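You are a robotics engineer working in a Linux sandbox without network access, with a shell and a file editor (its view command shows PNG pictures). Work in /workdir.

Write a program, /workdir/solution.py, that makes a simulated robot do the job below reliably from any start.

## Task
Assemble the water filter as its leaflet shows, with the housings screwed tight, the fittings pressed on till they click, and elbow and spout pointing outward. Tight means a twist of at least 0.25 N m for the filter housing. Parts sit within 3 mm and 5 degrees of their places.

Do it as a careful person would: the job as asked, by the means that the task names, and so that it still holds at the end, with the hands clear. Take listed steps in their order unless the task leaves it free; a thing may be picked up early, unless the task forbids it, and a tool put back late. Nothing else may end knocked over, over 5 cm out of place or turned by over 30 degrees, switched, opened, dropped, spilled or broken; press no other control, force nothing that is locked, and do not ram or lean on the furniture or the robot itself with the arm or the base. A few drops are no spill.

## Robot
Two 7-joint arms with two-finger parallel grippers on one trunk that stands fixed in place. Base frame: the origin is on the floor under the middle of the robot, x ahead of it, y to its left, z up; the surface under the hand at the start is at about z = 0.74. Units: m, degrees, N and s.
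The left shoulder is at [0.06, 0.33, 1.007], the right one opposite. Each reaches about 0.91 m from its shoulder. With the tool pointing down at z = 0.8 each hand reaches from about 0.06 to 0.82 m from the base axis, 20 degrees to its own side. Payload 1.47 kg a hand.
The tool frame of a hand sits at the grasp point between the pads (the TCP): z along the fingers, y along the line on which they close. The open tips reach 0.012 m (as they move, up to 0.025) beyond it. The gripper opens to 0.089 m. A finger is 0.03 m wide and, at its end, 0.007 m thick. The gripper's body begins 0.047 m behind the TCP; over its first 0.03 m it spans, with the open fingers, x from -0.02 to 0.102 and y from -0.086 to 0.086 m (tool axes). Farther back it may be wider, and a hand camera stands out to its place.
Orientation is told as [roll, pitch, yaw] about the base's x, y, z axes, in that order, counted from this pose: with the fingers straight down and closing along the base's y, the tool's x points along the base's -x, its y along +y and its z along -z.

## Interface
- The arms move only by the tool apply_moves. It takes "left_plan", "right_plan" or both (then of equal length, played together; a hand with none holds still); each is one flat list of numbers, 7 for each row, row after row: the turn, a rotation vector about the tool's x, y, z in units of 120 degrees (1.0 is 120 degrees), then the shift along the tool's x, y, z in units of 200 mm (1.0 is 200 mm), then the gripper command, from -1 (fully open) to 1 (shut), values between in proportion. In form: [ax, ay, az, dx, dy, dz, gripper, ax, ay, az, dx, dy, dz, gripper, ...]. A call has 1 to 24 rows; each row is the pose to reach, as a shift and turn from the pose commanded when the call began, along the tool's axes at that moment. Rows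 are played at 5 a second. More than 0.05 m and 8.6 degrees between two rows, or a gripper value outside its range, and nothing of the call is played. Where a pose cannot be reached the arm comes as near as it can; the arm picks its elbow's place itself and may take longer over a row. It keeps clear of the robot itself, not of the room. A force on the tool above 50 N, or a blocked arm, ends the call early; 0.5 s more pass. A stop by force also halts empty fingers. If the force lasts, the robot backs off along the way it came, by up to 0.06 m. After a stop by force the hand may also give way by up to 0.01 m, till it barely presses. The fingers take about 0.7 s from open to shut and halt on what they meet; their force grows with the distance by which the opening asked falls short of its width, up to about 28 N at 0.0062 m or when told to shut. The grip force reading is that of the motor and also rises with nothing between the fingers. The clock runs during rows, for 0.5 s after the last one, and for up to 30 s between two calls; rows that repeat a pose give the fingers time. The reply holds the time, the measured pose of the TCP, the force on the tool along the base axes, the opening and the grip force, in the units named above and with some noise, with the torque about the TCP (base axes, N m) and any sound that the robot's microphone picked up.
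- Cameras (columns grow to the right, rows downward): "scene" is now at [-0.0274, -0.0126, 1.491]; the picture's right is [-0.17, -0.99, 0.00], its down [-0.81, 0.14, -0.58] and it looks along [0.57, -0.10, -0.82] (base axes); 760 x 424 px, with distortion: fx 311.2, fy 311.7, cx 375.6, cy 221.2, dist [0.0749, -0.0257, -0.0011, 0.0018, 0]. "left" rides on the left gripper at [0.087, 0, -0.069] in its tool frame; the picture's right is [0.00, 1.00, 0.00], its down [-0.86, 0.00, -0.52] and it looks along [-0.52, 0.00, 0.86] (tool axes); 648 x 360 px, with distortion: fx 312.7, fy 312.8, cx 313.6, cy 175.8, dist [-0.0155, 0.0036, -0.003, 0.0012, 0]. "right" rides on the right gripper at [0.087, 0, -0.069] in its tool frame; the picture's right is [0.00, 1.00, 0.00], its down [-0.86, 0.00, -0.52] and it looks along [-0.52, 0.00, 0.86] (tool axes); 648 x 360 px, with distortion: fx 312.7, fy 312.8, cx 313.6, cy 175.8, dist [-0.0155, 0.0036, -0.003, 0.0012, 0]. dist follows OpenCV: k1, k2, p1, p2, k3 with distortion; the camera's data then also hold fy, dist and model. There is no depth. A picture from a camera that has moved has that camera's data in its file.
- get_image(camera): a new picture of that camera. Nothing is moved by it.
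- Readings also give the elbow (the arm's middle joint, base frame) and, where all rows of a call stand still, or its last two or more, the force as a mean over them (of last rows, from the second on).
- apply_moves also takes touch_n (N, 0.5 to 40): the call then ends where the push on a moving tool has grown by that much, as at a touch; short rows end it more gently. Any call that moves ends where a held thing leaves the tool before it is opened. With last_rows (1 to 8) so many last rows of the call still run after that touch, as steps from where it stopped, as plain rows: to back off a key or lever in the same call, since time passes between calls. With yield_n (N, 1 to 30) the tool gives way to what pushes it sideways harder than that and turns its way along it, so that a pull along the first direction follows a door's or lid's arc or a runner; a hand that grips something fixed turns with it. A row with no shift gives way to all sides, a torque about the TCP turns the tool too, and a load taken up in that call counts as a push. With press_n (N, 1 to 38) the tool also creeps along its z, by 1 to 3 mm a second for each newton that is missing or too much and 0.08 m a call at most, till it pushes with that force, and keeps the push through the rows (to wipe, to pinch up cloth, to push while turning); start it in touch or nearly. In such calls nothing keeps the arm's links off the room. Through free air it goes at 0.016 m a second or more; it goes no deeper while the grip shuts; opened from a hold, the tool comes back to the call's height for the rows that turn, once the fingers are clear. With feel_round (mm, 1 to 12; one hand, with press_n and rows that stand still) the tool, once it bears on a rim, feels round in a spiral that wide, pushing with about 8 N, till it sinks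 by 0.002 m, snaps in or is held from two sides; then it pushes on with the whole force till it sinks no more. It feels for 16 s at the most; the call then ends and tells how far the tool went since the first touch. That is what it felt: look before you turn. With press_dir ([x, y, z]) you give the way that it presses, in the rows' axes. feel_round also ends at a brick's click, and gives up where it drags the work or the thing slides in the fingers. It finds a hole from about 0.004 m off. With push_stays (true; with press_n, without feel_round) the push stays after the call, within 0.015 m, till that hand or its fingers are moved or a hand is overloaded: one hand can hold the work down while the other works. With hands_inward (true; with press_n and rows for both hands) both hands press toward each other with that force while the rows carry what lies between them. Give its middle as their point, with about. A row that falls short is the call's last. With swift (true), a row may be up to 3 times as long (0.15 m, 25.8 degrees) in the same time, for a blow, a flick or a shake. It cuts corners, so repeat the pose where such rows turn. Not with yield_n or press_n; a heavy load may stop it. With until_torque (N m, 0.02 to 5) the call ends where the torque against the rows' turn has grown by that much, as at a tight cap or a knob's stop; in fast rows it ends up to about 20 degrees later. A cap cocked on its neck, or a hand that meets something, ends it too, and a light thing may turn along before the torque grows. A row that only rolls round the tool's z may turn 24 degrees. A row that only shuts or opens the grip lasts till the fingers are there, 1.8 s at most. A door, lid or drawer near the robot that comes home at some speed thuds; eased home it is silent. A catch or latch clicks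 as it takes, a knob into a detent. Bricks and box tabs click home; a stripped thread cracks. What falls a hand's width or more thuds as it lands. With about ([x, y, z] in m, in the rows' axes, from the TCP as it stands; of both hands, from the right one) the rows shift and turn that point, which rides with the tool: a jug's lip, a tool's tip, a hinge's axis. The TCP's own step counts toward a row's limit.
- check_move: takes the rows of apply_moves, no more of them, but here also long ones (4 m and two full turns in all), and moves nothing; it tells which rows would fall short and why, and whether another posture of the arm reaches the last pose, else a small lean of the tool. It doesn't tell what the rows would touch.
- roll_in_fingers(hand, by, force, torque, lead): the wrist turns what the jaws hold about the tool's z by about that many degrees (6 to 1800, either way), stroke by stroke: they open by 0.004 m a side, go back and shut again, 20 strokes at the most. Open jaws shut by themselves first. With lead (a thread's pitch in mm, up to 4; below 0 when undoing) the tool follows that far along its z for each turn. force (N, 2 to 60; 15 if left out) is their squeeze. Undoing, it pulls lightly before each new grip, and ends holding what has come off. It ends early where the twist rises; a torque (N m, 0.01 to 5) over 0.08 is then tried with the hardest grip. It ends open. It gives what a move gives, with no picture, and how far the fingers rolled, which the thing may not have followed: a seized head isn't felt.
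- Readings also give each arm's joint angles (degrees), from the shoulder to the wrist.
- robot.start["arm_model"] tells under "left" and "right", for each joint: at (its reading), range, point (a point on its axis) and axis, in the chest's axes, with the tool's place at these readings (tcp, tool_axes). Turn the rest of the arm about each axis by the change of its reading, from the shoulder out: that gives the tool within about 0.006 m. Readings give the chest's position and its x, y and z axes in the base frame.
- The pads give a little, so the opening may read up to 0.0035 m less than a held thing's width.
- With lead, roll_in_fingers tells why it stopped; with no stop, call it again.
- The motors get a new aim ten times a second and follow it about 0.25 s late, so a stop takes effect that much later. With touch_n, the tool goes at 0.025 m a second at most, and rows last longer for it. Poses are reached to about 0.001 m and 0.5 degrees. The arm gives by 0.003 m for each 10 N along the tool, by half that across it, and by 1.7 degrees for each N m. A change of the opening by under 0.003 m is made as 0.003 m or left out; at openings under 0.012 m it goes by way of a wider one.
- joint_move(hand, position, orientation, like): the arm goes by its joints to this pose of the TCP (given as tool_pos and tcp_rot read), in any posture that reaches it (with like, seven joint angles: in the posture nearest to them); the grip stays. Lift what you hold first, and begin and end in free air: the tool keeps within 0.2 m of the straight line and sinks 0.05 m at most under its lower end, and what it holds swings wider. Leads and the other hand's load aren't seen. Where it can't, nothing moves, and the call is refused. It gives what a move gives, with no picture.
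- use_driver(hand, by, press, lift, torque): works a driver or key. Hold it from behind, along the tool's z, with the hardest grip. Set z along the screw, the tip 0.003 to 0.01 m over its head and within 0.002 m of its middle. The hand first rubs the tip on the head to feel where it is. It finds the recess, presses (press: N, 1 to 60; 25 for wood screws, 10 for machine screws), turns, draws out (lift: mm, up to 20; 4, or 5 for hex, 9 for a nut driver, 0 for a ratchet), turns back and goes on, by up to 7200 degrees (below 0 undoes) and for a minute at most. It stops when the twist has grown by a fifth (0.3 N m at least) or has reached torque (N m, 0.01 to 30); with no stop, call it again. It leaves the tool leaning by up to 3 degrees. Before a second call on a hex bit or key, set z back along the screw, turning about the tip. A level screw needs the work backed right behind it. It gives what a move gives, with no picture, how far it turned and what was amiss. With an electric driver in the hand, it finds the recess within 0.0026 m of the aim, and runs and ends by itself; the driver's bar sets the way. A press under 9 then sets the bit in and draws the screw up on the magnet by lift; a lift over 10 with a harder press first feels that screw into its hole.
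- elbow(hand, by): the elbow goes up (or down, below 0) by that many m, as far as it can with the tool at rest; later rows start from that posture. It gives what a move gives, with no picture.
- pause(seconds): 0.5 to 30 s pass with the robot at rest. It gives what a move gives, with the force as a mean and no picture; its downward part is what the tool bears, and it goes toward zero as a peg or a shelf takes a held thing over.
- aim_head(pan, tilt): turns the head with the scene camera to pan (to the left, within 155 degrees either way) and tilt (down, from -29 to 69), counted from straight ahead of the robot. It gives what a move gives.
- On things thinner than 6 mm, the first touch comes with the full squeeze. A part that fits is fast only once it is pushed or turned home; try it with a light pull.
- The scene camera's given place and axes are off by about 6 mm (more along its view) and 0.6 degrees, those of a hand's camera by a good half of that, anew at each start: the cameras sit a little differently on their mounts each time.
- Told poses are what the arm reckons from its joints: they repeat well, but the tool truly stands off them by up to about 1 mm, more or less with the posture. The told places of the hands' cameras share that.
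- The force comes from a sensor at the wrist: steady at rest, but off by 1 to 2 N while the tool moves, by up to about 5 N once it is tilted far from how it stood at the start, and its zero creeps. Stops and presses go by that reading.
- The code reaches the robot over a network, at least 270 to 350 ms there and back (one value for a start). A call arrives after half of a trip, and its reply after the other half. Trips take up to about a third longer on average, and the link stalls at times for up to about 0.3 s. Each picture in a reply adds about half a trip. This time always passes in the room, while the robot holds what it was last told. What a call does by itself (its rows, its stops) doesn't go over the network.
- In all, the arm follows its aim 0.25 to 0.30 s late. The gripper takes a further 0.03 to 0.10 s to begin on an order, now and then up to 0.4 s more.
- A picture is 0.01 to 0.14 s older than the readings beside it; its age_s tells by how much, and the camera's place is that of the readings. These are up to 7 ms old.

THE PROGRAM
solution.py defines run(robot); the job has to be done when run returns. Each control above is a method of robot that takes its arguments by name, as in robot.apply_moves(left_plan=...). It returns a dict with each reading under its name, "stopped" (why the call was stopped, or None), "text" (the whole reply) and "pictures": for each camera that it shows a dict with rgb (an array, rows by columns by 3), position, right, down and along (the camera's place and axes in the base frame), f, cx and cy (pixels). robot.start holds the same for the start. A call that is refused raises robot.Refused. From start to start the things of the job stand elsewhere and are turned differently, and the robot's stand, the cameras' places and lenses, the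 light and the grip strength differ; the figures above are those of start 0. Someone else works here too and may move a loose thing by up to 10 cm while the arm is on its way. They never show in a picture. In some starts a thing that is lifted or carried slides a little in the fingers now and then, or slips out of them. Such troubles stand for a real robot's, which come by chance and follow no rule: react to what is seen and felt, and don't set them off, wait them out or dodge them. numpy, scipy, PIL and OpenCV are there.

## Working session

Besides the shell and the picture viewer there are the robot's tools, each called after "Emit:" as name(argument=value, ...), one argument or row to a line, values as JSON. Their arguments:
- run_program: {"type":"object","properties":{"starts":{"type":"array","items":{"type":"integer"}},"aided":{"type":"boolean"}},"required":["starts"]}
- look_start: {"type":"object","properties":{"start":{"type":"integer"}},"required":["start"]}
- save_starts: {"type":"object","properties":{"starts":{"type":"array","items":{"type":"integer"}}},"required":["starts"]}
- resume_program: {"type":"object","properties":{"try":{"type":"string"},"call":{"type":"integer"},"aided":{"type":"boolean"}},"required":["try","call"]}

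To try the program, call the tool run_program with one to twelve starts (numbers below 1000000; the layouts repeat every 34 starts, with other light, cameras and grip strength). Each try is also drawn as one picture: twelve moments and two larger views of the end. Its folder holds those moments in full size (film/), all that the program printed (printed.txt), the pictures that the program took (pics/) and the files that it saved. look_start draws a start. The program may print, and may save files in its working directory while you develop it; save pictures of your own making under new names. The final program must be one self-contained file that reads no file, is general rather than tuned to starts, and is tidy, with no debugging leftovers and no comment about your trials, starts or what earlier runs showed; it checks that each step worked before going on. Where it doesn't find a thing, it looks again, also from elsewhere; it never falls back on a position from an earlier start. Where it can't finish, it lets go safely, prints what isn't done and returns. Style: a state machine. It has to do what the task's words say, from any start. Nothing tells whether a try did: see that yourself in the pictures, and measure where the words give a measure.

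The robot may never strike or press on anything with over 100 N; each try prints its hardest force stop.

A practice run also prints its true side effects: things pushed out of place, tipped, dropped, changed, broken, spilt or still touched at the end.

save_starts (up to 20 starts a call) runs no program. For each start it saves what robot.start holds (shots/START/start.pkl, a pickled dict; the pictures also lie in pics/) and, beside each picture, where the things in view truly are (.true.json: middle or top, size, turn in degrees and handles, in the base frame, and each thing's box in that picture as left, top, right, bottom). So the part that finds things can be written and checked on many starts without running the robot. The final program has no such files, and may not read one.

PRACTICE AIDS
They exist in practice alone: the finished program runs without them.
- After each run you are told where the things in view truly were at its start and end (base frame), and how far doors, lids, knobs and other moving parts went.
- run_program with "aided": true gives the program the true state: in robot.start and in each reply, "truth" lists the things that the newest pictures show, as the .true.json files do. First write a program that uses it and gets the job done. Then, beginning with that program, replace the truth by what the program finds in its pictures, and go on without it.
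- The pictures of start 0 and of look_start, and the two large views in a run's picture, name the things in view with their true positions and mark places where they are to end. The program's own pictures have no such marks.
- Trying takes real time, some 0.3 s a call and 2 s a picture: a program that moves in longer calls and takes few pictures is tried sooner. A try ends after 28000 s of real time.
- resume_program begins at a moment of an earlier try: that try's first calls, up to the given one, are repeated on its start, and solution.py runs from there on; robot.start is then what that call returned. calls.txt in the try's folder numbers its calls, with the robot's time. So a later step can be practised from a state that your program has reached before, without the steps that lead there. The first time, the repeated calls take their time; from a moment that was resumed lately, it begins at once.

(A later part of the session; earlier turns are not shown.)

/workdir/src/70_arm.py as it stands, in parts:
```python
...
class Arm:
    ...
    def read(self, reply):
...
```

```bash
cd /workdir; for s in 49 51 52; do echo "=== $s"; grep -v "^ *[0-9]* s call.*\(grasp\|carry\|align\|hook\|reach\|decide\)" runs/021_start$s/trace.txt | cut -c1-170; done
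```

```text
=== 49
     0 s call 0 snap 0 survey 
     find elbow False [ 327 -116  757  794 -221  859  533  -24  791] sup 0.51 match 0.22 
     cpu 36 s
VARIANT 6 1 2.2
    53 s call 32 snap 2 hunt missing ['elbow']
     find elbow True [ 327.7 -118.7  751.7] sup 0.34 match 0.24 truth-est [ 1.3  0.7 -2.7] tilt 90/88
VARIANT 6 1 2.2
== right ring step 0 cost 3.8 lean 0/6 w9 at [406.4 122.7 758.7] tilt 0
     confirm ring True sup 0.74 match 0.98 [-0.8 -0.2  0. ] [-0.  -0.  -0.6] truth-est [ 2.4 -0.5 -0.7] tilt 0/0
     ! 47 apply_moves {'touch_n': 3} ['stopped in row 17 (right hand): the force on the tool changed by as much as was asked']
     route room 35 2
     held sup [0.800000011920929, 0.800000011920929]  [-1.3 -0.1 -1. ] [ 1.2  0.1 -0.1] truth-est [ 2.  -0.4 -1.2] tilt 5/5 log 53
     base sup 0.51 [-0.6  0.5 -0.2] [-0.12, 0.16, -0.04] truth-est [ 1.5 -0.2  0. ] tilt 0/0
     held sup [0.75, 0.7599999904632568]  [-1.3 -0.2 -1.1] [ 1.3  0.  -0.1] truth-est [ 2.1 -0.6 -0.9] tilt 6/6 log 57
     base sup 0.46 [-0.  -0.  -0.2] [-0.07, 0.23, -0.06] truth-est [ 1.6 -0.1  0. ] tilt 0/0
     ! 60 apply_moves {'touch_n': 3} ['stopped in row 9 (right hand): the force on the tool changed by as much as was asked']
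     settle from [ 1.1  1.9 -0.7] to [0.4 1.4 0.9] F [2.9 4.7 0.6]
   138 s call 63 snap 9 release height 21.6 F [2.9 4.7 1.1] w 9.6
   142 s call 66 snap 10 check 
     base sup 0.61 [-0.  -0.1  0.2] [-0.13, 0.1, 0.07] truth-est [ 1.6 -0.1  0. ] tilt 0/0
     confirm ring True sup 0.73 match 0.51 [-0.7  0.5  7.7] [11.1  6.4 -0.1] truth-est [ 2.1 -1.   2.6] tilt 17/13
While in 'check': the ring is not seen where it was put
   144 s call 68 snap 11 recover 
VARIANT 0 0 0
   146 s call 69 snap 13 tamp 
     base sup 0.59 [0.7 0.1 0.9] [-0.13, 0.11, -0.03] truth-est [1.4 0.1 0. ] tilt 0/0
     ! 75 apply_moves {'touch_n': 2.5} ['stopped in row 12 (right hand): the force on the tool changed by as much as was asked']
   164 s call 78 snap 14 check 
     base sup 0.60 [0.3 0.3 0.6] [-0.15, 0.1, 0.02] truth-est [ 1.4 -0.   0. ] tilt 0/0
     confirm ring True sup 0.81 match 0.25 [-0.3  0.1  0.8] [-0.4  0.2 -0. ] truth-est [ 1.5  0.4 -1.5] tilt 0/0
VARIANT 0 0 0
== right ring step 1 cost 3.1 lean 0/0 w9 at [409.  209.8 758.7] tilt 0
     confirm ring True sup 0.62 match 0.98 [-0.6 -2.1  0. ] [-0.  -0.  -0.5] truth-est [ 1.6  1.3 -0.7] tilt 0/0
     ! 86 apply_moves {'touch_n': 3} ['stopped in row 17 (right hand): the force on the tool changed by as much as was asked']
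     route room 35 2
     held sup [0.6000000238418579, 0.6700000166893005] SLID [-0.6  0.7 -2.5] [-1.  -0.9  0. ] truth-est [ 0.5 -0.3 -1.9] tilt 1/1 log 92
     base sup 0.51 [-0.2  0.1 -0.2] [-0.21, 0.18, 0.07] truth-est [ 1.5 -0.1  0. ] tilt 0/0
     held sup [0.7300000190734863, 0.7300000190734863]  [-0.   0.2  0.1] [ 0.1 -0.1  0. ] truth-est [ 1.1  0.  -1.8] tilt 1/1 log 95
     base sup 0.52 [ 0.3 -0.1  0.1] [-0.2, 0.11, 0.03] truth-est [1.2 0.  0. ] tilt 0/0
     held sup [0.7599999904632568, 0.7400000095367432]  [-0.1  0.2 -0. ] [ 0.  -0.1  0. ] truth-est [ 1.2 -0.  -1.8] tilt 2/0 log 99
     base sup 0.53 [0.1 0.4 0.4] [-0.23, 0.14, -0.02] truth-est [ 1.3 -0.2  0. ] tilt 0/0
     ! 102 apply_moves {'touch_n': 3} ['stopped in row 10 (right hand): the force on the tool changed by as much as was asked']
     settle from [-0.2 -0.1 -0.8] to [-0.3  0.   0.2] F [-0.1 -0.  -0.6]
   206 s call 105 snap 21 release height 21.0 F [ 0.1  0.  -0.3] w 9.2
   209 s call 107 snap 22 check 
     base sup 0.59 [-0.1 -0.3  0.1] [-0.16, 0.11, 0.01] truth-est [1.5 0.2 0. ] tilt 0/0
     confirm ring True sup 0.78 match 0.25 [ 0.3 -0.3  0.9] [-0.6  0.1 -0. ] truth-est [ 2.2  0.9 -1.6] tilt 0/1
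VARIANT 7 1 -1.8
== right ring step 2 cost 4.1 lean 8/1 w9 at [411.8 296.8 758.7] tilt 0
     confirm ring True sup 0.74 match 0.99 [-0.3 -1.6  0. ] [ 0.   0.  -0.6] truth-est [ 0.6  0.8 -0.7] tilt 0/0
     ! 114 apply_moves {'touch_n': 3} ['stopped in row 16 (right hand): the force on the tool changed by as much as was asked']
     route room 35 2
     held sup [0.7200000286102295, 0.7799999713897705] SLID [-0.3  0.5 -2. ] [-0.6 -1.5 -0. ] truth-est [ 0.6 -0.4 -2.1] tilt 7/7 log 120
     base sup 0.57 [0.9 0.3 0.4] [0.06, 0.0, -0.0] truth-est [ 0.8 -0.   0. ] tilt 0/0
     held sup [0.8399999737739563, 0.800000011920929]  [-0.1  0.2 -0.1] [-0.2 -0.1  0. ] truth-est [ 1.5 -0.4 -1.9] tilt 7/7 log 123
     base sup 0.58 [-0.1  0.1  0.4] [0.09, 0.01, -0.03] truth-est [ 1. -0.  0.] tilt 0/0
     held sup [0.8199999928474426, 0.7799999713897705]  [ 0. -0.  0.] [-0.2 -0.2 -0. ] truth-est [ 1.  -0.1 -1.4] tilt 7/7 log 127
     base sup 0.59 [0.4 0.3 0.2] [0.13, 0.05, -0.03] truth-est [ 0.7 -0.3  0. ] tilt 0/0
     ! 130 apply_moves {'touch_n': 3} ['stopped in row 9 (right hand): the force on the tool changed by as much as was asked']
     settle from [-0.5  2.3 -0.8] to [ 0.3 -0.2 -0.1] F [-0.  -0.1 -0.3]
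   248 s call 131 snap 29 release height 21.4 F [ 0.  -0.2  0.1] w 9.2
   252 s call 133 snap 30 check 
     base sup 0.61 [-0.7 -0.1  0.1] [-0.01, 0.08, -0.07] truth-est [ 1.3 -0.2  0. ] tilt 0/0
     confirm ring True sup 0.45 match 0.09 [ 0.4 -0.7  1.1] [-0.1 -2.3 -0. ] truth-est [ 2.2 -1.   9.2] tilt 23/2
   253 s call 135 snap 32 finish 
Not done: sediment (stage 3), carbon (stage 3), resin (stage 3), plug (stage 4), plug (stage 4), plug (stage 4), housing (stage 5), housing (stage 5), housing (stage 5), 
VERDICT  ['tamp']
=== 51
     0 s call 0 snap 0 survey 
     find resin False [889 505 790 889 504 790 889 504 789] sup 0.95 match 0.88 
     find elbow False [ 490 -260  748  963 -155  773  929 -157  782] sup 0.28 match 0.61 
     find resin False [889 505 789 889 504 790 889 504 789] sup 0.95 match 0.88 
     cpu 38 s
VARIANT 6 1 2.2
    54 s call 32 snap 2 hunt missing ['resin', 'elbow']
     find resin True [889.  503.9 790. ] sup 0.92 match 0.90 truth-est [1.  0.1 0. ] tilt 0/0
     find elbow False [ 490 -260  748  963 -155  773  929 -157  782] sup 0.28 match 0.61 
VARIANT 6 1 2.2
   103 s call 42 snap 4 hunt missing ['elbow']
     find elbow True [ 490.8 -261.1  749.5] sup 0.25 match 0.27 truth-est [ 0.2  0.1 -0.5] tilt 90/89
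VARIANT 6 1 2.2
== left ring step 2 cost 3.9 lean 0/6 w9 at [590.2 255.7 758.7] tilt 0
     confirm ring True sup 0.76 match 0.98 [ 0.1 -0.6  0. ] [-0.  -0.  -0.4] truth-est [ 0.7  0.9 -0.7] tilt 0/0
     ! 59 apply_moves {'touch_n': 3} ['stopped in row 17 (left hand): the force on the tool changed by as much as was asked']
     route room 35 2
     held sup [0.4000000059604645, 0.7099999785423279] SLID [ 1.1 -1.  -3.9] [3.  2.8 0. ] truth-est [ 0.9 -0.8 -2.3] tilt 4/4 log 65
     base sup 0.53 [-0.7  0.3 -0.2] [0.03, 0.14, 0.2] truth-est [ 1.6 -0.   0. ] tilt 0/0
     held sup [0.7400000095367432, 0.7799999713897705]  [-0.2  0.   0.2] [ 0.  0. -0.] truth-est [ 0.9 -0.2 -1.7] tilt 5/6 log 68
     base sup 0.50 [-0.2 -0.5 -0.3] [0.02, 0.08, -0.02] truth-est [1.7 0.2 0. ] tilt 0/0
     held sup [0.7599999904632568, 0.7300000190734863]  [-0.2 -0.2 -0.1] [ 0.4 -0.  -0. ] truth-est [ 1.1 -0.5 -1.8] tilt 5/6 log 72
     base sup 0.48 [-0.1 -0.6 -0.3] [-0.05, 0.2, -0.04] truth-est [1.8 0.6 0. ] tilt 0/0
     ! 75 apply_moves {'touch_n': 3} ['stopped in row 8 (left hand): the force on the tool changed by as much as was asked']
     settle from [-1.6  0.5 -0.8] to [-0.3 -0.3 -0.7] F [-2.   0.3  0.9]
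   171 s call 78 snap 11 release height 22.7 F [-1.8  0.1  1. ] w 9.1
   174 s call 80 snap 12 check 
     base sup 0.63 [ 0.2  0.1 -0. ] [0.03, 0.01, -0.07] truth-est [1.6 0.3 0. ] tilt 0/0
     confirm ring True sup 0.51 match 0.11 [ 0.6 -2.6  1.5] [ 3.3 -5.7 -0.1] truth-est [0.7 2.6 8.8] tilt 13/7
VARIANT 0 0 0
== left ring step 1 cost 3.1 lean 0/0 w9 at [587.5 342.9 758.7] tilt 0
     confirm ring True sup 0.78 match 0.97 [-0.4 -0.8  0. ] [ 0.   0.  -0.4] truth-est [ 1.9  1.  -0.7] tilt 0/0
     ! 87 apply_moves {'touch_n': 3} ['stopped in row 17 (left hand): the force on the tool changed by as much as was asked']
     route room 35 2
     held sup [0.6299999952316284, 0.6700000166893005]  [ 0.1 -0.9 -1.4] [ 1.9 -0.3  0. ] truth-est [ 0.2 -0.  -1.2] tilt 1/2 log 93
     base sup 0.49 [-0.2  0.1 -0.7] [-0.02, 0.01, -0.07] truth-est [ 1.7 -0.2  0. ] tilt 0/0
     held sup [0.6299999952316284, 0.6899999976158142] SLID [ 0.4 -0.8 -2.5] [ 1. -1.  0.] truth-est [ 0.7 -0.3 -2.6] tilt 1/1 log 96
     base sup 0.49 [-0.1 -0.8 -0.4] [-0.02, 0.09, -0.02] truth-est [1.7 0.3 0. ] tilt 0/0
     held sup [0.6800000071525574, 0.7300000190734863]  [-0.  -0.3  0.1] [ 0.  -0.1 -0. ] truth-est [ 0.9 -1.  -2.7] tilt 0/0 log 100
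     base sup 0.49 [-0.2 -0.5 -0.4] [0.01, 0.1, 0.06] truth-est [1.7 0.6 0. ] tilt 0/0
     ! 103 apply_moves {'touch_n': 3} ['stopped in row 9 (left hand): the force on the tool changed by as much as was asked']
     settle from [ 0.2 -0.2 -0.9] to [-0.2 -0.1  0.2] F [-0.4  0.2 -0.2]
   212 s call 105 snap 19 release height 22.1 F [-0.2  0.1  0.1] w 9.6
   215 s call 107 snap 20 check 
     base sup 0.57 [-0.2 -0.2 -0.8] [-0.04, 0.01, -0.06] truth-est [1.8 0.3 0. ] tilt 0/0
     confirm ring True sup 0.55 match 0.17 [-2.2 -2.1  0.7] [4.5 0.7 0.1] truth-est [3.7 1.5 9.6] tilt 14/5
VARIANT 0 0 2.2
== left ring step 0 cost 3.1 lean 0/0 w9 at [584.6 430.  758.7] tilt 0
     confirm ring True sup 0.82 match 0.98 [ 0.7 -0.9  0. ] [-0.  -0.  -0.6] truth-est [ 0.6  0.9 -0.7] tilt 0/0
     ! 115 apply_moves {'touch_n': 3} ['stopped in row 17 (left hand): the force on the tool changed by as much as was asked']
     held sup [0.6899999976158142, 0.7699999809265137] SLID [-1.7 -0.4 -0.3] [-0.8 -2.7  0. ] truth-est [0.9 0.8 0. ] tilt 1/3 log 120
     base sup 0.46 [ 0.1 -0.2 -0.7] [0.05, 0.05, 0.02] truth-est [1.6 0.  0. ] tilt 0/0
     held sup [0.7799999713897705, 0.7900000214576721]  [ 0.2  0.2 -0.5] [-0.8  0.1 -0. ] truth-est [ 1.6  0.7 -0.7] tilt 2/1 log 123
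     base sup 0.44 [ 0.  -0.5 -0.8] [0.06, 0.0, 0.01] truth-est [1.5 0.1 0. ] tilt 0/0
     held sup [0.7799999713897705, 0.7699999809265137]  [ 0.5  0.2 -0.2] [-0.4  0.  -0. ] truth-est [0.8 0.7 0. ] tilt 2/0 log 127
     base sup 0.43 [-0.  -0.7 -0.6] [0.05, 0.0, 0.19] truth-est [1.3 0.  0. ] tilt 0/0
     ! 130 apply_moves {'touch_n': 3} ['stopped in row 10 (left hand): the force on the tool changed by as much as was asked']
     settle from [ 1.3 -0.8 -0.8] to [-0.5 -0.1 -0.8] F [-0.5  0.4 -0.2]
   256 s call 133 snap 27 release height 19.2 F [ 0. -0. -0.] w 9.1
   259 s call 135 snap 28 check 
     base sup 0.49 [-0.3 -0.2 -0.5] [-0.04, -0.06, -0.11] truth-est [1.5 0.1 0. ] tilt 0/0
     confirm ring True sup 0.55 match 0.42 [-2.5 -4.7 -0.5] [-6.4 -2.5  0. ] truth-est [ 1.7  6.2 12.8] tilt 26/7
While in 'check': the ring is not seen where it was put
   261 s call 137 snap 29 recover 
VARIANT 6 1 2.2
   264 s call 138 snap 31 tamp 
     base sup 0.54 [-0.3  0.3 -0.3] [0.03, 0.06, -0.17] truth-est [ 2.  -0.1  0. ] tilt 0/0
     ! 144 apply_moves {'touch_n': 2.5} ['stopped in row 8 (left hand): the force on the tool changed by as much as was asked']
     ! 146 apply_moves {'touch_n': 9} ['stopped in row 9 (left hand): the force on the tool changed by as much as was asked']
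   281 s call 147 snap 32 check 
     base sup 0.56 [ 0.2 -0.2 -0.3] [0.01, 0.11, -0.08] truth-est [2.  0.1 0. ] tilt 0/0
     confirm ring True sup 0.72 match 0.17 [ 0.3  0.1 -1.7] [3.4 0.4 0. ] truth-est [ 0.3  1.  12. ] tilt 21/3
   282 s call 149 snap 34 finish 
Not done: sediment (stage 3), carbon (stage 3), resin (stage 3), plug (stage 4), plug (stage 4), plug (stage 4), housing (stage 5), housing (stage 5), housing (stage 5), 
VERDICT  ['tamp']
=== 52
     0 s call 0 snap 0 survey 
     find gauge False [ 633  -18  750  632  -19  752  403 -305  784] sup 0.38 match -0.03 
     find gauge False [ 403 -305  784  854 -202  773  862 -201  764] sup 0.51 match 0.28 
     cpu 40 s
VARIANT 6 1 2.2
    56 s call 32 snap 2 hunt missing ['gauge']
     find gauge True [ 408.6 -311.3  765.2] sup 0.88 match 0.66 truth-est [-1.6 -0.7 -0.2] tilt 0/0
VARIANT 6 1 2.2
== left ring step 1 cost 4.0 lean 8/2 w9 at [420.7 218.1 758.7] tilt 0
     confirm ring True sup 0.77 match 0.98 [-0.5 -0.9  0. ] [-0.   0.  -0.4] truth-est [-0.2  0.8 -0.7] tilt 0/0
     ! 48 apply_moves {'touch_n': 3} ['stopped in row 17 (left hand): the force on the tool changed by as much as was asked']
     route room 35 2
     held sup [0.7400000095367432, 0.7799999713897705]  [-0.2 -0.5 -0.8] [ 1.2 -0.3 -0. ] truth-est [-1.1  1.  -0.4] tilt 5/5 log 54
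     base sup 0.66 [-0.4 -1.3 -0.7] [0.01, -0.15, -0.03] truth-est [-0.5  0.6  0. ] tilt 0/0
     held sup [0.7900000214576721, 0.7900000214576721]  [-0.1 -0.5 -0.9] [ 1.3 -0.3  0. ] truth-est [-0.6  0.8 -0.2] tilt 7/6 log 57
     base sup 0.64 [-0.2 -0.3 -1. ] [-0.02, -0.16, 0.04] truth-est [-0.2  0.3  0. ] tilt 0/0
     held sup [0.7699999809265137, 0.7699999809265137]  [-0.3 -0.3 -1. ] [ 1.5 -0.4 -0. ] truth-est [-0.3  0.9 -0.4] tilt 7/6 log 61
     base sup 0.63 [ 0.2 -0.5 -0.8] [-0.03, -0.09, -0.02] truth-est [-0.4  0.3  0. ] tilt 0/0
     ! 64 apply_moves {'touch_n': 3} ['stopped in row 10 (left hand): the force on the tool changed by as much as was asked']
     settle from [-2.7 -1.2 -0.8] to [-0.5 -0.6 -0.4] F [-3.4 -1.8 -0.1]
   147 s call 67 snap 9 release height 20.3 F [-3.4 -2.  -0.1] w 10.0
   150 s call 69 snap 10 check 
     base sup 0.66 [ 0.1 -0.6 -0.9] [0.07, -0.15, -0.0] truth-est [-0.5  0.4  0. ] tilt 0/0
     confirm ring True sup 0.76 match 0.20 [ 0.6 -0.6 -1.1] [-6.6  0.5 -0.1] truth-est [-0.6  0.6  0.4] tilt 0/7
VARIANT 0 0 0
== left ring step 0 cost 3.3 lean 8/8 w9 at [420.5 305.2 758.7] tilt 0
     confirm ring True sup 0.80 match 0.98 [-0.1 -0.9  0. ] [-0.   0.  -0.4] truth-est [-0.4  0.7 -0.7] tilt 0/0
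     route room 35 2
     held sup [0.7099999785423279, 0.7599999904632568]  [-1.3 -0.4 -1.4] [ 1.9 -0.2 -0.1] truth-est [-0.6  0.6 -0.5] tilt 1/2 log 83
     base sup 0.55 [-0.2 -0.9 -0.8] [-0.03, -0.13, 0.17] truth-est [-0.5  0.9  0. ] tilt 0/0
     held sup [0.7699999809265137, 0.800000011920929]  [-1.  -0.5 -1.3] [ 1.9 -0.2 -0.1] truth-est [-0.9  0.7 -0.9] tilt 1/0 log 86
     base sup 0.53 [ 0.1 -0.5 -0.9] [-0.01, -0.09, -0.09] truth-est [-0.4  0.7  0. ] tilt 0/0
     held sup [0.7699999809265137, 0.8100000023841858]  [-1.  -0.5 -1.4] [ 2.2 -0.2 -0.1] truth-est [-0.2  0.8 -1.1] tilt 1/0 log 90
     base sup 0.48 [ 0.2 -0.5 -0.9] [-0.04, -0.08, -0.08] truth-est [-0.3  0.5  0. ] tilt 0/0
     ! 93 apply_moves {'touch_n': 3} ['stopped in row 10 (left hand): the force on the tool changed by as much as was asked']
     settle from [ 0.4  0.5 -0.6] to [ 0.6 -0.3 -0.4] F [ 0.2 -0.1 -0.1]
   196 s call 96 snap 17 release height 19.9 F [ 0.2 -0.1 -0.3] w 9.6
   199 s call 98 snap 18 check 
     base sup 0.65 [ 0.2 -0.7 -0.9] [0.01, -0.05, 0.04] truth-est [-0.5  0.7  0. ] tilt 0/0
     confirm ring True sup 0.65 match 0.23 [ 1.1 -2.1  3. ] [ 1.   3.5 -0. ] truth-est [-1.1  2.8  7.3] tilt 13/4
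VARIANT 7 1 -1.8
== left ring step 2 cost 4.1 lean 8/1 w9 at [420.2 392.5 758.7] tilt 0
     route room 35 2
     confirm ring True sup 0.80 match 0.98 [ 0.1 -1.5  0. ] [ 0.   0.  -0.5] truth-est [-0.2  0.9 -0.7] tilt 0/0
     ! 107 apply_moves {'touch_n': 3} ['stopped in row 17 (left hand): the force on the tool changed by as much as was asked']
     route room 35 2
     held sup [0.800000011920929, 0.7699999809265137]  [-0.6 -0.2 -1. ] [ 1.5 -0.3 -0. ] truth-est [-1.1  1.1 -0.3] tilt 6/5 log 113
     base sup 0.61 [ 0.1 -0.1 -0.9] [0.11, -0.09, -0.15] truth-est [-1.   0.3  0. ] tilt 0/0
     held sup [0.7799999713897705, 0.7799999713897705]  [-0.5 -0.2 -1. ] [ 1.6 -0.4 -0. ] truth-est [-0.5  1.4 -0.5] tilt 7/7 log 116
     base sup 0.55 [-0.5 -0.6 -0.8] [0.07, -0.12, 0.06] truth-est [-0.5  0.3  0. ] tilt 0/0
     held sup [0.7799999713897705, 0.7799999713897705]  [-0.4 -0.3 -1. ] [ 1.7 -0.3 -0. ] truth-est [-0.6  0.7 -0.2] tilt 8/7 log 120
     base sup 0.64 [-0.2 -0.7 -1. ] [0.1, -0.08, 0.04] truth-est [-0.4  0.3  0. ] tilt 0/0
     ! 123 apply_moves {'touch_n': 3} ['stopped in row 10 (left hand): the force on the tool changed by as much as was asked']
     settle from [ 1.6  0.6 -0.7] to [ 0.3 -0.2 -0.4] F [-0.1 -0.1  0.4]
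   247 s call 126 snap 25 release height 20.5 F [0.1 0.  0.3] w 10.0
   250 s call 128 snap 26 check 
     base sup 0.60 [-0.1 -0.3 -0.9] [0.1, -0.17, -0.01] truth-est [-0.3  0.2  0. ] tilt 0/0
     confirm ring True sup 0.49 match 0.06 [-0.2 -0.4  2.4] [4.5 0.1 0. ] truth-est [-1.6 -0.1  7.9] tilt 20/4
   252 s call 130 snap 28 finish 
Not done: sediment (stage 3), carbon (stage 3), resin (stage 3), plug (stage 4), plug (stage 4), plug (stage 4), housing (stage 5), housing (stage 5), housing (stage 5), 
VERDICT  []
```

```bash
cd /workdir
python - <<'E'
import re,glob
for f in sorted(glob.glob('runs/021_start*/trace.txt')):
    L=open(f).read().split('\n'); v=None; st=None; out=[]; last=''
    for l in L:
        if l.startswith('VARIANT'): v=l[8:]
        m=re.match(r' *\d+ s call \d+ snap (\d+) (\w+)(.*)',l)
        if m:
            if m[2] in('release','tamp'): last=m[2]; ex=m[3]
            st=m[2]; sn=m[1]
        if st=='check' and 'confirm' in l:
            t=l.split('tilt ')[1]; sup=l.split('sup ')[1][:15]
            out.append('   %-10s true/est tilt %-7s %s snap %s %s'%(v if last=='release' else 'TAMP',t,sup,sn, ex if last=='release' else ''))
        if l.startswith('While') and 'where it was put' not in l: out.append('      '+l)
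    print(f); print('\n'.join(out))
E
```

```text
runs/021_start49/trace.txt
   6 1 2.2    true/est tilt 17/13   0.73 match 0.51 snap 10  height 21.6 F [2.9 4.7 1.1] w 9.6
   TAMP       true/est tilt 0/0     0.81 match 0.25 snap 14 
   0 0 0      true/est tilt 0/1     0.78 match 0.25 snap 22  height 21.0 F [ 0.1  0.  -0.3] w 9.2
   7 1 -1.8   true/est tilt 23/2    0.45 match 0.09 snap 30  height 21.4 F [ 0.  -0.2  0.1] w 9.2
runs/021_start50/trace.txt
   6 1 2.2    true/est tilt 0/0     0.83 match 0.26 snap 10  height 21.2 F [ 4.1  3.2 -2.4] w 9.2
   0 0 0      true/est tilt 14/8    0.57 match 0.28 snap 18  height 20.5 F [-0.2  0.1 -0.3] w 9.2
   TAMP       true/est tilt 0/1     0.76 match 0.26 snap 22 
   7 1 -1.8   true/est tilt 24/9    0.51 match 0.08 snap 30  height 22.0 F [-0.1  0.   0. ] w 10.4
   TAMP       true/est tilt 12/12   0.86 match 0.43 snap 34 
   TAMP       true/est tilt 0/5     0.89 match 0.22 snap 38 
runs/021_start51/trace.txt
   6 1 2.2    true/est tilt 13/7    0.51 match 0.11 snap 12  height 22.7 F [-1.8  0.1  1. ] w 9.1
   0 0 0      true/est tilt 14/5    0.55 match 0.17 snap 20  height 22.1 F [-0.2  0.1  0.1] w 9.6
   0 0 2.2    true/est tilt 26/7    0.55 match 0.42 snap 28  height 19.2 F [ 0. -0. -0.] w 9.1
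   TAMP       true/est tilt 21/3    0.72 match 0.17 snap 32 
runs/021_start52/trace.txt
   6 1 2.2    true/est tilt 0/7     0.76 match 0.20 snap 10  height 20.3 F [-3.4 -2.  -0.1] w 10.0
   0 0 0      true/est tilt 13/4    0.65 match 0.23 snap 18  height 19.9 F [ 0.2 -0.1 -0.3] w 9.6
   7 1 -1.8   true/est tilt 20/4    0.49 match 0.06 snap 26  height 20.5 F [0.1 0.  0.3] w 10.0
runs/021_start53/trace.txt
   6 1 2.2    true/est tilt 13/12   0.89 match 0.48 snap 8  height 21.6 F [-5.5  2.7  1.5] w 9.6
   TAMP       true/est tilt 0/1     0.89 match 0.26 snap 12 
   0 0 0      true/est tilt 0/1     0.83 match 0.26 snap 20  height 22.1 F [0.1 0.  0.1] w 9.2
   0 0 2.2    true/est tilt 21/5    0.57 match 0.11 snap 28  height 20.5 F [ 0.1 -0.1 -0.1] w 9.2
runs/021_start54/trace.txt
   6 1 2.2    true/est tilt 0/1     0.83 match 0.26 snap 10  height 21.1 F [-4.3  1.4  0.8] w 9.6
   0 0 0      true/est tilt 10/9    0.87 match 0.39 snap 18  height 22.1 F [-0.1 -0.1  0.1] w 9.2
   TAMP       true/est tilt 0/0     0.82 match 0.27 snap 22 
   0 0 2.2    true/est tilt 21/12   0.56 match 0.45 snap 30  height 21.3 F [ 0.  -0.   0.2] w 10.0
   TAMP       true/est tilt 0/1     0.82 match 0.25 snap 34 
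runs/021_start55/trace.txt
   6 1 2.2    true/est tilt 13/12   0.85 match 0.47 snap 8  height 20.1 F [-4.5  1.2 -0.2] w 9.1
   TAMP       true/est tilt 0/1     0.81 match 0.26 snap 12 
   0 0 0      true/est tilt 13/11   0.84 match 0.52 snap 20  height 20.9 F [-0.1  0.1 -0.1] w 9.1
   TAMP       true/est tilt 13/6    0.63 match 0.24 snap 24 
   TAMP       true/est tilt 0/6     0.80 match 0.21 snap 28 
   0 0 2.2    true/est tilt 24/18   0.65 match 0.51 snap 36  height 19.8 F [ 0.1  0.1 -0.1] w 9.6
   TAMP       true/est tilt 0/1     0.84 match 0.27 snap 40 
runs/021_start56/trace.txt
   6 1 2.2    true/est tilt 0/6     0.72 match 0.23 snap 14  height 20.6 F [-5.1  2.1  0.9] w 9.7
   0 0 0      true/est tilt 15/18   0.78 match 0.56 snap 22  height 19.1 F [ 0.1  0.2 -0.1] w 9.9
   TAMP       true/est tilt 13/12   0.64 match 0.41 snap 26 
   TAMP       true/est tilt 0/1     0.85 match 0.26 snap 30 
   7 1 -1.8   true/est tilt 20/8    0.61 match 0.29 snap 38  height 20.2 F [-0.1  0.   0. ] w 9.7
   TAMP       true/est tilt 14/13   0.72 match 0.43 snap 42 
   TAMP       true/est tilt 0/7     0.74 match 0.21 snap 46 
runs/021_start57/trace.txt
   6 1 2.2    true/est tilt 14/12   0.73 match 0.50 snap 8  height 22.6 F [1.3 2.2 2.4] w 9.2
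   TAMP       true/est tilt 0/1     0.77 match 0.26 snap 12 
   0 0 0      true/est tilt 0/1     0.84 match 0.26 snap 20  height 19.8 F [ 0.1  0.2 -0.1] w 9.7
   7 1 -1.8   true/est tilt 19/6    0.49 match 0.10 snap 28  height 20.9 F [-0.2  0.1  0. ] w 10.0
runs/021_start58/trace.txt
   6 1 2.2    true/est tilt 12/11   0.74 match 0.48 snap 10  height 22.7 F [-2.   1.8  1.5] w 10.0
   TAMP       true/est tilt 0/0     0.82 match 0.26 snap 14 
   0 0 0      true/est tilt 11/11   0.90 match 0.42 snap 22  height 20.7 F [ 0.2 -0.   0. ] w 9.6
   TAMP       true/est tilt 0/1     0.89 match 0.25 snap 26 
   0 0 2.2    true/est tilt 0/0     0.88 match 0.25 snap 34  height 21.6 F [-0.1  0.1 -0.2] w 10.0
runs/021_start59/trace.txt
   6 1 2.2    true/est tilt 11/10   0.73 match 0.44 snap 14  height 21.1 F [-6.9  4.1  0.8] w 9.2
   TAMP       true/est tilt 0/8     0.70 match 0.20 snap 18 
   0 0 0      true/est tilt 13/7    0.66 match 0.29 snap 26  height 20.7 F [ 0.2  0.  -0. ] w 9.2
   TAMP       true/est tilt 0/1     0.89 match 0.26 snap 30 
   0 0 2.2    true/est tilt 0/0     0.70 match 0.24 snap 38  height 21.5 F [ 0.1  0.2 -0.1] w 9.6
runs/021_start60/trace.txt
   6 1 2.2    true/est tilt 18/14   0.84 match 0.56 snap 10  height 21.3 F [-5.1  0.7 -0.3] w 9.5
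   TAMP       true/est tilt 0/1     0.86 match 0.27 snap 14 
   0 0 0      true/est tilt 0/5     0.72 match 0.22 snap 22  height 20.6 F [0.  0.2 0.3] w 9.5
   0 0 2.2    true/est tilt 24/12   0.62 match 0.26 snap 30  height 20.7 F [-0.4  0.4  0.1] w 9.5
   TAMP       true/est tilt 0/5     0.69 match 0.22 snap 34 
```

```bash
cd /workdir; cat dev/lg.py dev/load.py dev/tosurvey.py dev/t1.sh dev/ed.py; ls dev; grep -h -A3 "tamp $" runs/021_start*/trace.txt | grep -c "touch_n': 9"; for s in 50 55 56; do grep -A7 "tamp $" runs/021_start$s/trace.txt | cut -c1-150| grep -v "base sup"; done
```

```text
# helpers to look into a run's dev.pkl
exec(open('/workdir/dev/load.py').read())
_w=open('/workdir/dev/wrap.py').read()
exec(_w[:_w.index('def _patch')])
class FakeRobot:
    class Refused(Exception): pass
    def __init__(s,start): s.start=start
def rundir(r): return sorted(glob.glob('/workdir/runs/*%s*'%r))[-1]
def getrun(r): return pickle.load(open(rundir(r)+'/dev.pkl','rb'))
def callmap(D):
    out=[];c=0
    for i,(n,kw,q) in enumerate(D['log']):
        if isinstance(q,dict) and n!='start': c+=1
        out.append(c)
    return out
def show(D,a,b,side=None):
    cm=callmap(D)
    for i,(n,kw,q) in enumerate(D['log']):
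        if a<=cm[i]<=b:
            if not isinstance(q,dict): print(cm[i],n,'REFUSED',q); continue
            s=side or kw.get('hand') or kw.get('camera') or ('left' if 'left_plan' in kw else 'right' if 'right_plan' in kw else last); last=s
            if n=='get_image': print(cm[i],'image log',i); continue
            rows=np.reshape(kw[s+'_plan'],(-1,7)) if s+'_plan' in kw else None
            print(cm[i],n[:5],'%.0fs'%q['time_s'],s[0],'' if rows is None else '%dr d%s g%.2f'%(len(rows),rows[-1,3:6]*200,rows[-1,6]),{k:v for k,v in kw.items() if k in('touch_n','press_n','until_torque')} or '',np.array(q[s+'_tool_pos'])*1000,np.array(q[s+'_tcp_rot']),'F',np.array(q[s+'_contact_force']),'w%.1f gf%.0f'%(1000*q[s+'_grip_width'],q[s+'_grasp_force']),(q.get('stopped') or '')[-30:])
def pic(D,i):
    p=list(D['log'][i][2]['pictures'].values())[0]; return cv2.imdecode(p['rgb'],1)
def picat(D,c):
    cm=callmap(D); return [i for i in range(len(cm)) if cm[i]>=c and D['log'][i][0]=='get_image'][0]
def job_at(D,k,views=False):
    return unsnap(D['snaps'][k][3],FakeRobot(D['log'][0][2]),D['log'] if views else None)
def view_at(D,job,i):
    side,p=list(D['log'][i][2]['pictures'].items())[0]; p=dict(p,rgb=cv2.imdecode(p['rgb'],1)); arm=[a for a in job.arms if a.side==side][0]
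    q=D['log'][i-1][2]; v=View(arm.camera,p,1000*q[side+'_grip_width']); v.weigh_colours(); return v
import glob,pickle,time,os,sys
import numpy as np
np.set_printoptions(precision=1,suppress=True,linewidth=170)
for _f in sorted(glob.glob('/workdir/src/[0-9]*.py')): exec(compile(open(_f).read(),_f,'exec'))
KIND={'filter base':'base','sealing ring':'ring','sediment cartridge':'sediment','carbon cartridge':'carbon','resin cartridge':'resin','cartridge plug':'plug','filter housing':'housing','inlet elbow':'elbow','pressure gauge':'gauge','flow knob':'knob','filter spout':'spout'}
def surveys(): return sorted(glob.glob('/workdir/runs/*/survey.pkl'),key=sid)
def sid(f): return int(f.split('start')[1].split('/')[0])
def raw_survey(f):
    d=pickle.load(open(f,'rb')); s=d['start']
    cams={k:Camera(s['pictures'][k]) for k in ('left','right')}
    views=[View(cams[k],s['pictures'][k],1000*s[k+'_grip_width']) for k in cams]
    views+=[View(cams[k],p['pictures'][k],1000*r[k+'_grip_width']) for k,r,p in d['views']]
    return s,cams,views
def prep(f):
    s,cams,views=raw_survey(f); c=f[:-4]+'_cal2.pkl'
    if not os.path.exists(c):
        for cam in cams.values(): place_mount(cam,[v for v in views if v.camera is cam])
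        reconcile(views,list(cams.values())); pickle.dump(({k:v.mount for k,v in cams.items()},[v.nudge for v in views]),open(c,'wb'))
    M,N=pickle.load(open(c,'rb'))
    for k in cams: cams[k].mount=M[k]; find_wood(cams[k],[v for v in views if v.camera is cams[k]])
    for v,n in zip(views,N): v.nudge=n; v.weigh_colours()
    return s,cams,views
def truth_bodies(truth):
    out=[]
    for t in truth:
        k=KIND.get(t['name'])
        if not k: continue
        b=Body(k,np.eye(4)); R=turn(Z,t['yaw'])@turn(Y,t['tilt'] if t['tilt']>8 else 0)
        b.pose=frame(origin=1000*np.array(t['centre']))@R@frame(origin=-b.middle); b.t=t; out.append(b)
    return out
def save_img(imgs,cols,name='/workdir/view/a.png',scale=1):
    imgs=[cv2.resize(np.ascontiguousarray(i),None,fx=scale,fy=scale,interpolation=cv2.INTER_AREA if scale<1 else cv2.INTER_LINEAR) if scale!=1 else i for i in imgs]
    h=max(i.shape[0] for i in imgs); w=max(i.shape[1] for i in imgs); rows=-(-len(imgs)//cols); M=np.zeros((rows*h,cols*w,3),np.uint8)
    for n,i in enumerate(imgs):
        if i.ndim==2: i=np.dstack([i]*3)
        M[n//cols*h:n//cols*h+i.shape[0],n%cols*w:n%cols*w+i.shape[1]]=np.clip(i,0,255)
    cv2.imwrite(name,M[:,:,::-1])
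def draw(view,bodies,img=None,sc=1):
    img=cv2.resize(view.rgb,None,fx=sc,fy=sc,interpolation=cv2.INTER_CUBIC) if img is None else img
    for b in bodies:
        eye=point_of(inverse(b.pose),view.eye)
        P=moved(b.pose,np.vstack([outline(s,eye,3)[0] for s in b.solids]))
        keep=~b.hides(view.eye,P)&~view.fingers.hides(view.eye,P)
        for u in (view.project(P[keep])+0.5)*sc-0.5:
            if abs(u).max()<5000: cv2.circle(img,(int(round(u[0])),int(round(u[1]))),1 if sc>2 else 0,(255,0,255),-1)
    return img
def crops(views,centre,reach,bodies=(),n=6,size=160):
    c=[]
    for v in views:
        u=v.project(centre[None])[0]
        if v.shows(u,5) and not v.fingers.hides(v.eye,centre[None])[0]: c.append((norm(centre-v.eye),v,u))
    out=[]
    for d,v,u in sorted(c,key=lambda c:c[0])[:n]:
        k=size/(2.4*reach*312/d); M=np.array([[k,0,size/2-k*u[0]],[0,k,size/2-k*u[1]]])
        im=cv2.warpAffine(v.rgb,M,(size,size),flags=cv2.INTER_CUBIC)
        for b in bodies:
            eye=point_of(inverse(b.pose),v.eye); P=moved(b.pose,np.vstack([outline(s,eye,b.reach/7)[0] for s in b.solids])); P=P[~b.hides(v.eye,P)]
            for w in v.project(P)*k+M[:,2]:
                if abs(w).max()<5000: cv2.circle(im,(int(round(w[0])),int(round(w[1]))),1,(255,0,255),-1)
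        out.append(im)
    return out+[np.zeros((size,size,3),np.uint8)]*(n-len(out))
# turns the first pictures of a run's dev.pkl into a survey.pkl
exec(open('/workdir/dev/lg.py').read())
for r in sys.argv[1:]:
    D=getrun(r); dec=lambda q:dict(q,pictures={k:dict(p,rgb=cv2.imdecode(p['rgb'],1)) for k,p in q['pictures'].items()})
    I=[i for i,l in enumerate(D['log']) if l[0]=='get_image'][:10]
    pickle.dump(dict(start=dec(D['log'][0][2]),views=[(D['log'][i][1]['camera'],D['log'][i-1][2],dec(D['log'][i][2])) for i in I]),open(rundir(r)+'/survey.pkl','wb'))
#!/bin/bash
cd /workdir; export OMP_NUM_THREADS=1 OPENBLAS_NUM_THREADS=1
python dev/t1.py 0 "$@" > /tmp/t1a.txt 2>&1 & python dev/t1.py 1 "$@" > /tmp/t1b.txt 2>&1; wait
cat /tmp/t1a.txt /tmp/t1b.txt > /tmp/t1.txt
grep -v '^[ST] ' /tmp/t1.txt; echo "accepted but off:"; awk '$1=="S" && $4==1 && ($8>4.5 || $9>8)' /tmp/t1.txt
echo "min support accepted / max support of wrong:"; awk '$1=="S"{ if($4==1 && $8<4.5){ if(!($3 in m)||$7<m[$3]) m[$3]=$7 } else if($8>12 && $6>0.2){ if($7>w[$3]) w[$3]=$7 } } END{for(k in m) printf "%s %s/%s; ",k,m[k],w[k]; print ""}' /tmp/t1.txt; awk '$1=="T"{printf "%s:%ss ",$2,$3}' /tmp/t1.txt
def sub(path, old, new, count=1):
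    path='/workdir/'+path if not path.startswith('/') else path
    s=open(path).read()
    assert s.count(old)>=1, (path, old[:60])
    assert count!=1 or s.count(old)==1, (path, old[:60], s.count(old))
    open(path,'w').write(s.replace(old,new))
def between(path,a,b,new):
    path='/workdir/'+path if not path.startswith('/') else path
    s=open(path).read(); i=s.index(a); j=s.index(b,i) if b else len(s)
    open(path,'w').write(s[:i]+new+s[j:])
ba.py
ba2.py
build.sh
cam.py
colours.pkl
colours.py
dump.py
e1.py
e10.py
e11.py
e2.py
e3.py
e4.py
e5.py
e6.py
e7.py
e8.py
e9.py
ed.py
eng0.py
kin.py
lg.py
lib0.py
lib1.py
lib2.py
load.py
m1.py
m2.py
m3.py
m4.py
mk.sh
mont.py
ortho.py
ref.py
shapefit.py
sheet.py
src_v1
src_v2
src_v3
survey_prog.py
t1.py
t1.sh
t2.py
t3.py
tosurvey.py
truth.py
vs.pkl
vs0.pkl
wrap.py
5
   204 s call 102 snap 21 tamp 
     ! 108 apply_moves {'touch_n': 2.5} ['stopped in row 11 (left hand): the force on the tool changed by as much as was asked']
   222 s call 111 snap 22 check 
     confirm ring True sup 0.76 match 0.26 [ 0.2 -0.1  0.3] [ 0.1  0.8 -0. ] truth-est [ 0.8  0.8 -1. ] tilt 0/1
VARIANT 7 1 -1.8
   223 s call 113 snap 23 decide 
--
   276 s call 144 snap 33 tamp 
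     route room 35 2
     ! 152 apply_moves {'touch_n': 2.5} ['stopped in row 10 (right hand): the force on the tool changed by as much as was asked']
     ! 154 apply_moves {'touch_n': 9} ['stopped in row 7 (right hand): the force on the tool changed by as much as was asked']
   300 s call 155 snap 34 check 
     confirm ring True sup 0.86 match 0.43 [0.2 0.5 9.7] [-2.6 11.3 -0.1] truth-est [-0.7 -1.2  0.6] tilt 12/12
--
   304 s call 158 snap 37 tamp 
     ! 163 apply_moves {'touch_n': 2.5} ['stopped in row 12 (right hand): the force on the tool changed by as much as was asked']
   320 s call 166 snap 38 check 
     confirm ring True sup 0.89 match 0.22 [-0.6 -0.4  0.1] [5.1 1.3 0. ] truth-est [-0.8 -0.2 -0.8] tilt 0/5
   322 s call 168 snap 40 finish 
Not done: sediment (stage 3), carbon (stage 3), resin (stage 3), plug (stage 4), plug (stage 4), plug (stage 4), housing (stage 5), housing (stage 5),
   137 s call 65 snap 11 tamp 
     ! 71 apply_moves {'touch_n': 2.5} ['stopped in row 13 (left hand): the force on the tool changed by as much as was asked']
   155 s call 74 snap 12 check 
     confirm ring True sup 0.81 match 0.26 [ 0.4 -0.4  1. ] [-0.6 -0.3 -0. ] truth-est [-0.8  0.7 -1.7] tilt 0/1
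VARIANT 0 0 0
   156 s call 76 snap 13 decide 
--
   205 s call 106 snap 23 tamp 
     ! 113 apply_moves {'touch_n': 2.5} ['stopped in row 11 (right hand): the force on the tool changed by as much as was asked']
     ! 115 apply_moves {'touch_n': 9} ['stopped in row 8 (right hand): the force on the tool changed by as much as was asked']
   228 s call 116 snap 24 check 
     confirm ring True sup 0.63 match 0.24 [ 0.  -0.1  9. ] [-5.   3.5 -0.2] truth-est [-0.4  0.   1.3] tilt 13/6
While in 'check': the ring is not seen where it was put
--
   232 s call 119 snap 27 tamp 
     ! 124 apply_moves {'touch_n': 2.5} ['stopped in row 13 (right hand): the force on the tool changed by as much as was asked']
   250 s call 127 snap 28 check 
     confirm ring True sup 0.80 match 0.21 [ 0.  -0.4  0.6] [5.  4.1 0. ] truth-est [ 0.2 -0.9 -1.3] tilt 0/6
VARIANT 0 0 2.2
   251 s call 129 snap 29 decide 
--
   300 s call 159 snap 39 tamp 
     ! 165 apply_moves {'touch_n': 2.5} ['stopped in row 10 (left hand): the force on the tool changed by as much as was asked']
     ! 167 apply_moves {'touch_n': 9} ['stopped in row 7 (left hand): the force on the tool changed by as much as was asked']
   317 s call 168 snap 40 check 
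     confirm ring True sup 0.84 match 0.27 [-0.6  0.3  0.6] [ 0.5  0.  -0. ] truth-est [-0.6  1.  -1.3] tilt 0/1
   318 s call 170 snap 42 finish 
   228 s call 118 snap 25 tamp 
     ! 124 apply_moves {'touch_n': 2.5} ['stopped in row 10 (left hand): the force on the tool changed by as much as was asked']
     ! 126 apply_moves {'touch_n': 9} ['stopped in row 6 (left hand): the force on the tool changed by as much as was asked']
   244 s call 127 snap 26 check 
     confirm ring True sup 0.64 match 0.41 [-0.5 -0.4  8.1] [ 5.1 10.7 -0. ] truth-est [0.6 0.3 2.2] tilt 13/12
While in 'check': the ring is not seen where it was put
--
   248 s call 130 snap 29 tamp 
     ! 135 apply_moves {'touch_n': 2.5} ['stopped in row 11 (left hand): the force on the tool changed by as much as was asked']
   264 s call 138 snap 30 check 
     confirm ring True sup 0.85 match 0.26 [-0.2 -0.2  0.1] [-0.7 -0.1  0. ] truth-est [-0.   1.1 -0.8] tilt 0/1
VARIANT 7 1 -1.8
   265 s call 140 snap 31 decide 
--
   310 s call 166 snap 41 tamp 
     ! 172 apply_moves {'touch_n': 2.5} ['stopped in row 11 (left hand): the force on the tool changed by as much as was asked']
     ! 174 apply_moves {'touch_n': 9} ['stopped in row 9 (left hand): the force on the tool changed by as much as was asked']
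   326 s call 175 snap 42 check 
     confirm ring True sup 0.72 match 0.43 [-0.3 -0.5  8.1] [-13.2  -1.2  -0.1] truth-est [0.3 1.3 2.2] tilt 14/13
While in 'check': the ring is not seen where it was put
--
   331 s call 178 snap 45 tamp 
     ! 183 apply_moves {'touch_n': 2.5} ['stopped in row 11 (left hand): the force on the tool changed by as much as was asked']
   346 s call 186 snap 46 check 
     confirm ring True sup 0.74 match 0.21 [ 0.1 -0.  -0.7] [-0.5  7.1  0.1] truth-est [ 0.9 -0.1 -0. ] tilt 0/7
   348 s call 188 snap 48 finish 
Not done: sediment (stage 3), carbon (stage 3), resin (stage 3), plug (stage 4), plug (stage 4), plug (stage 4), housing (stage 5), housing (stage 5),
```

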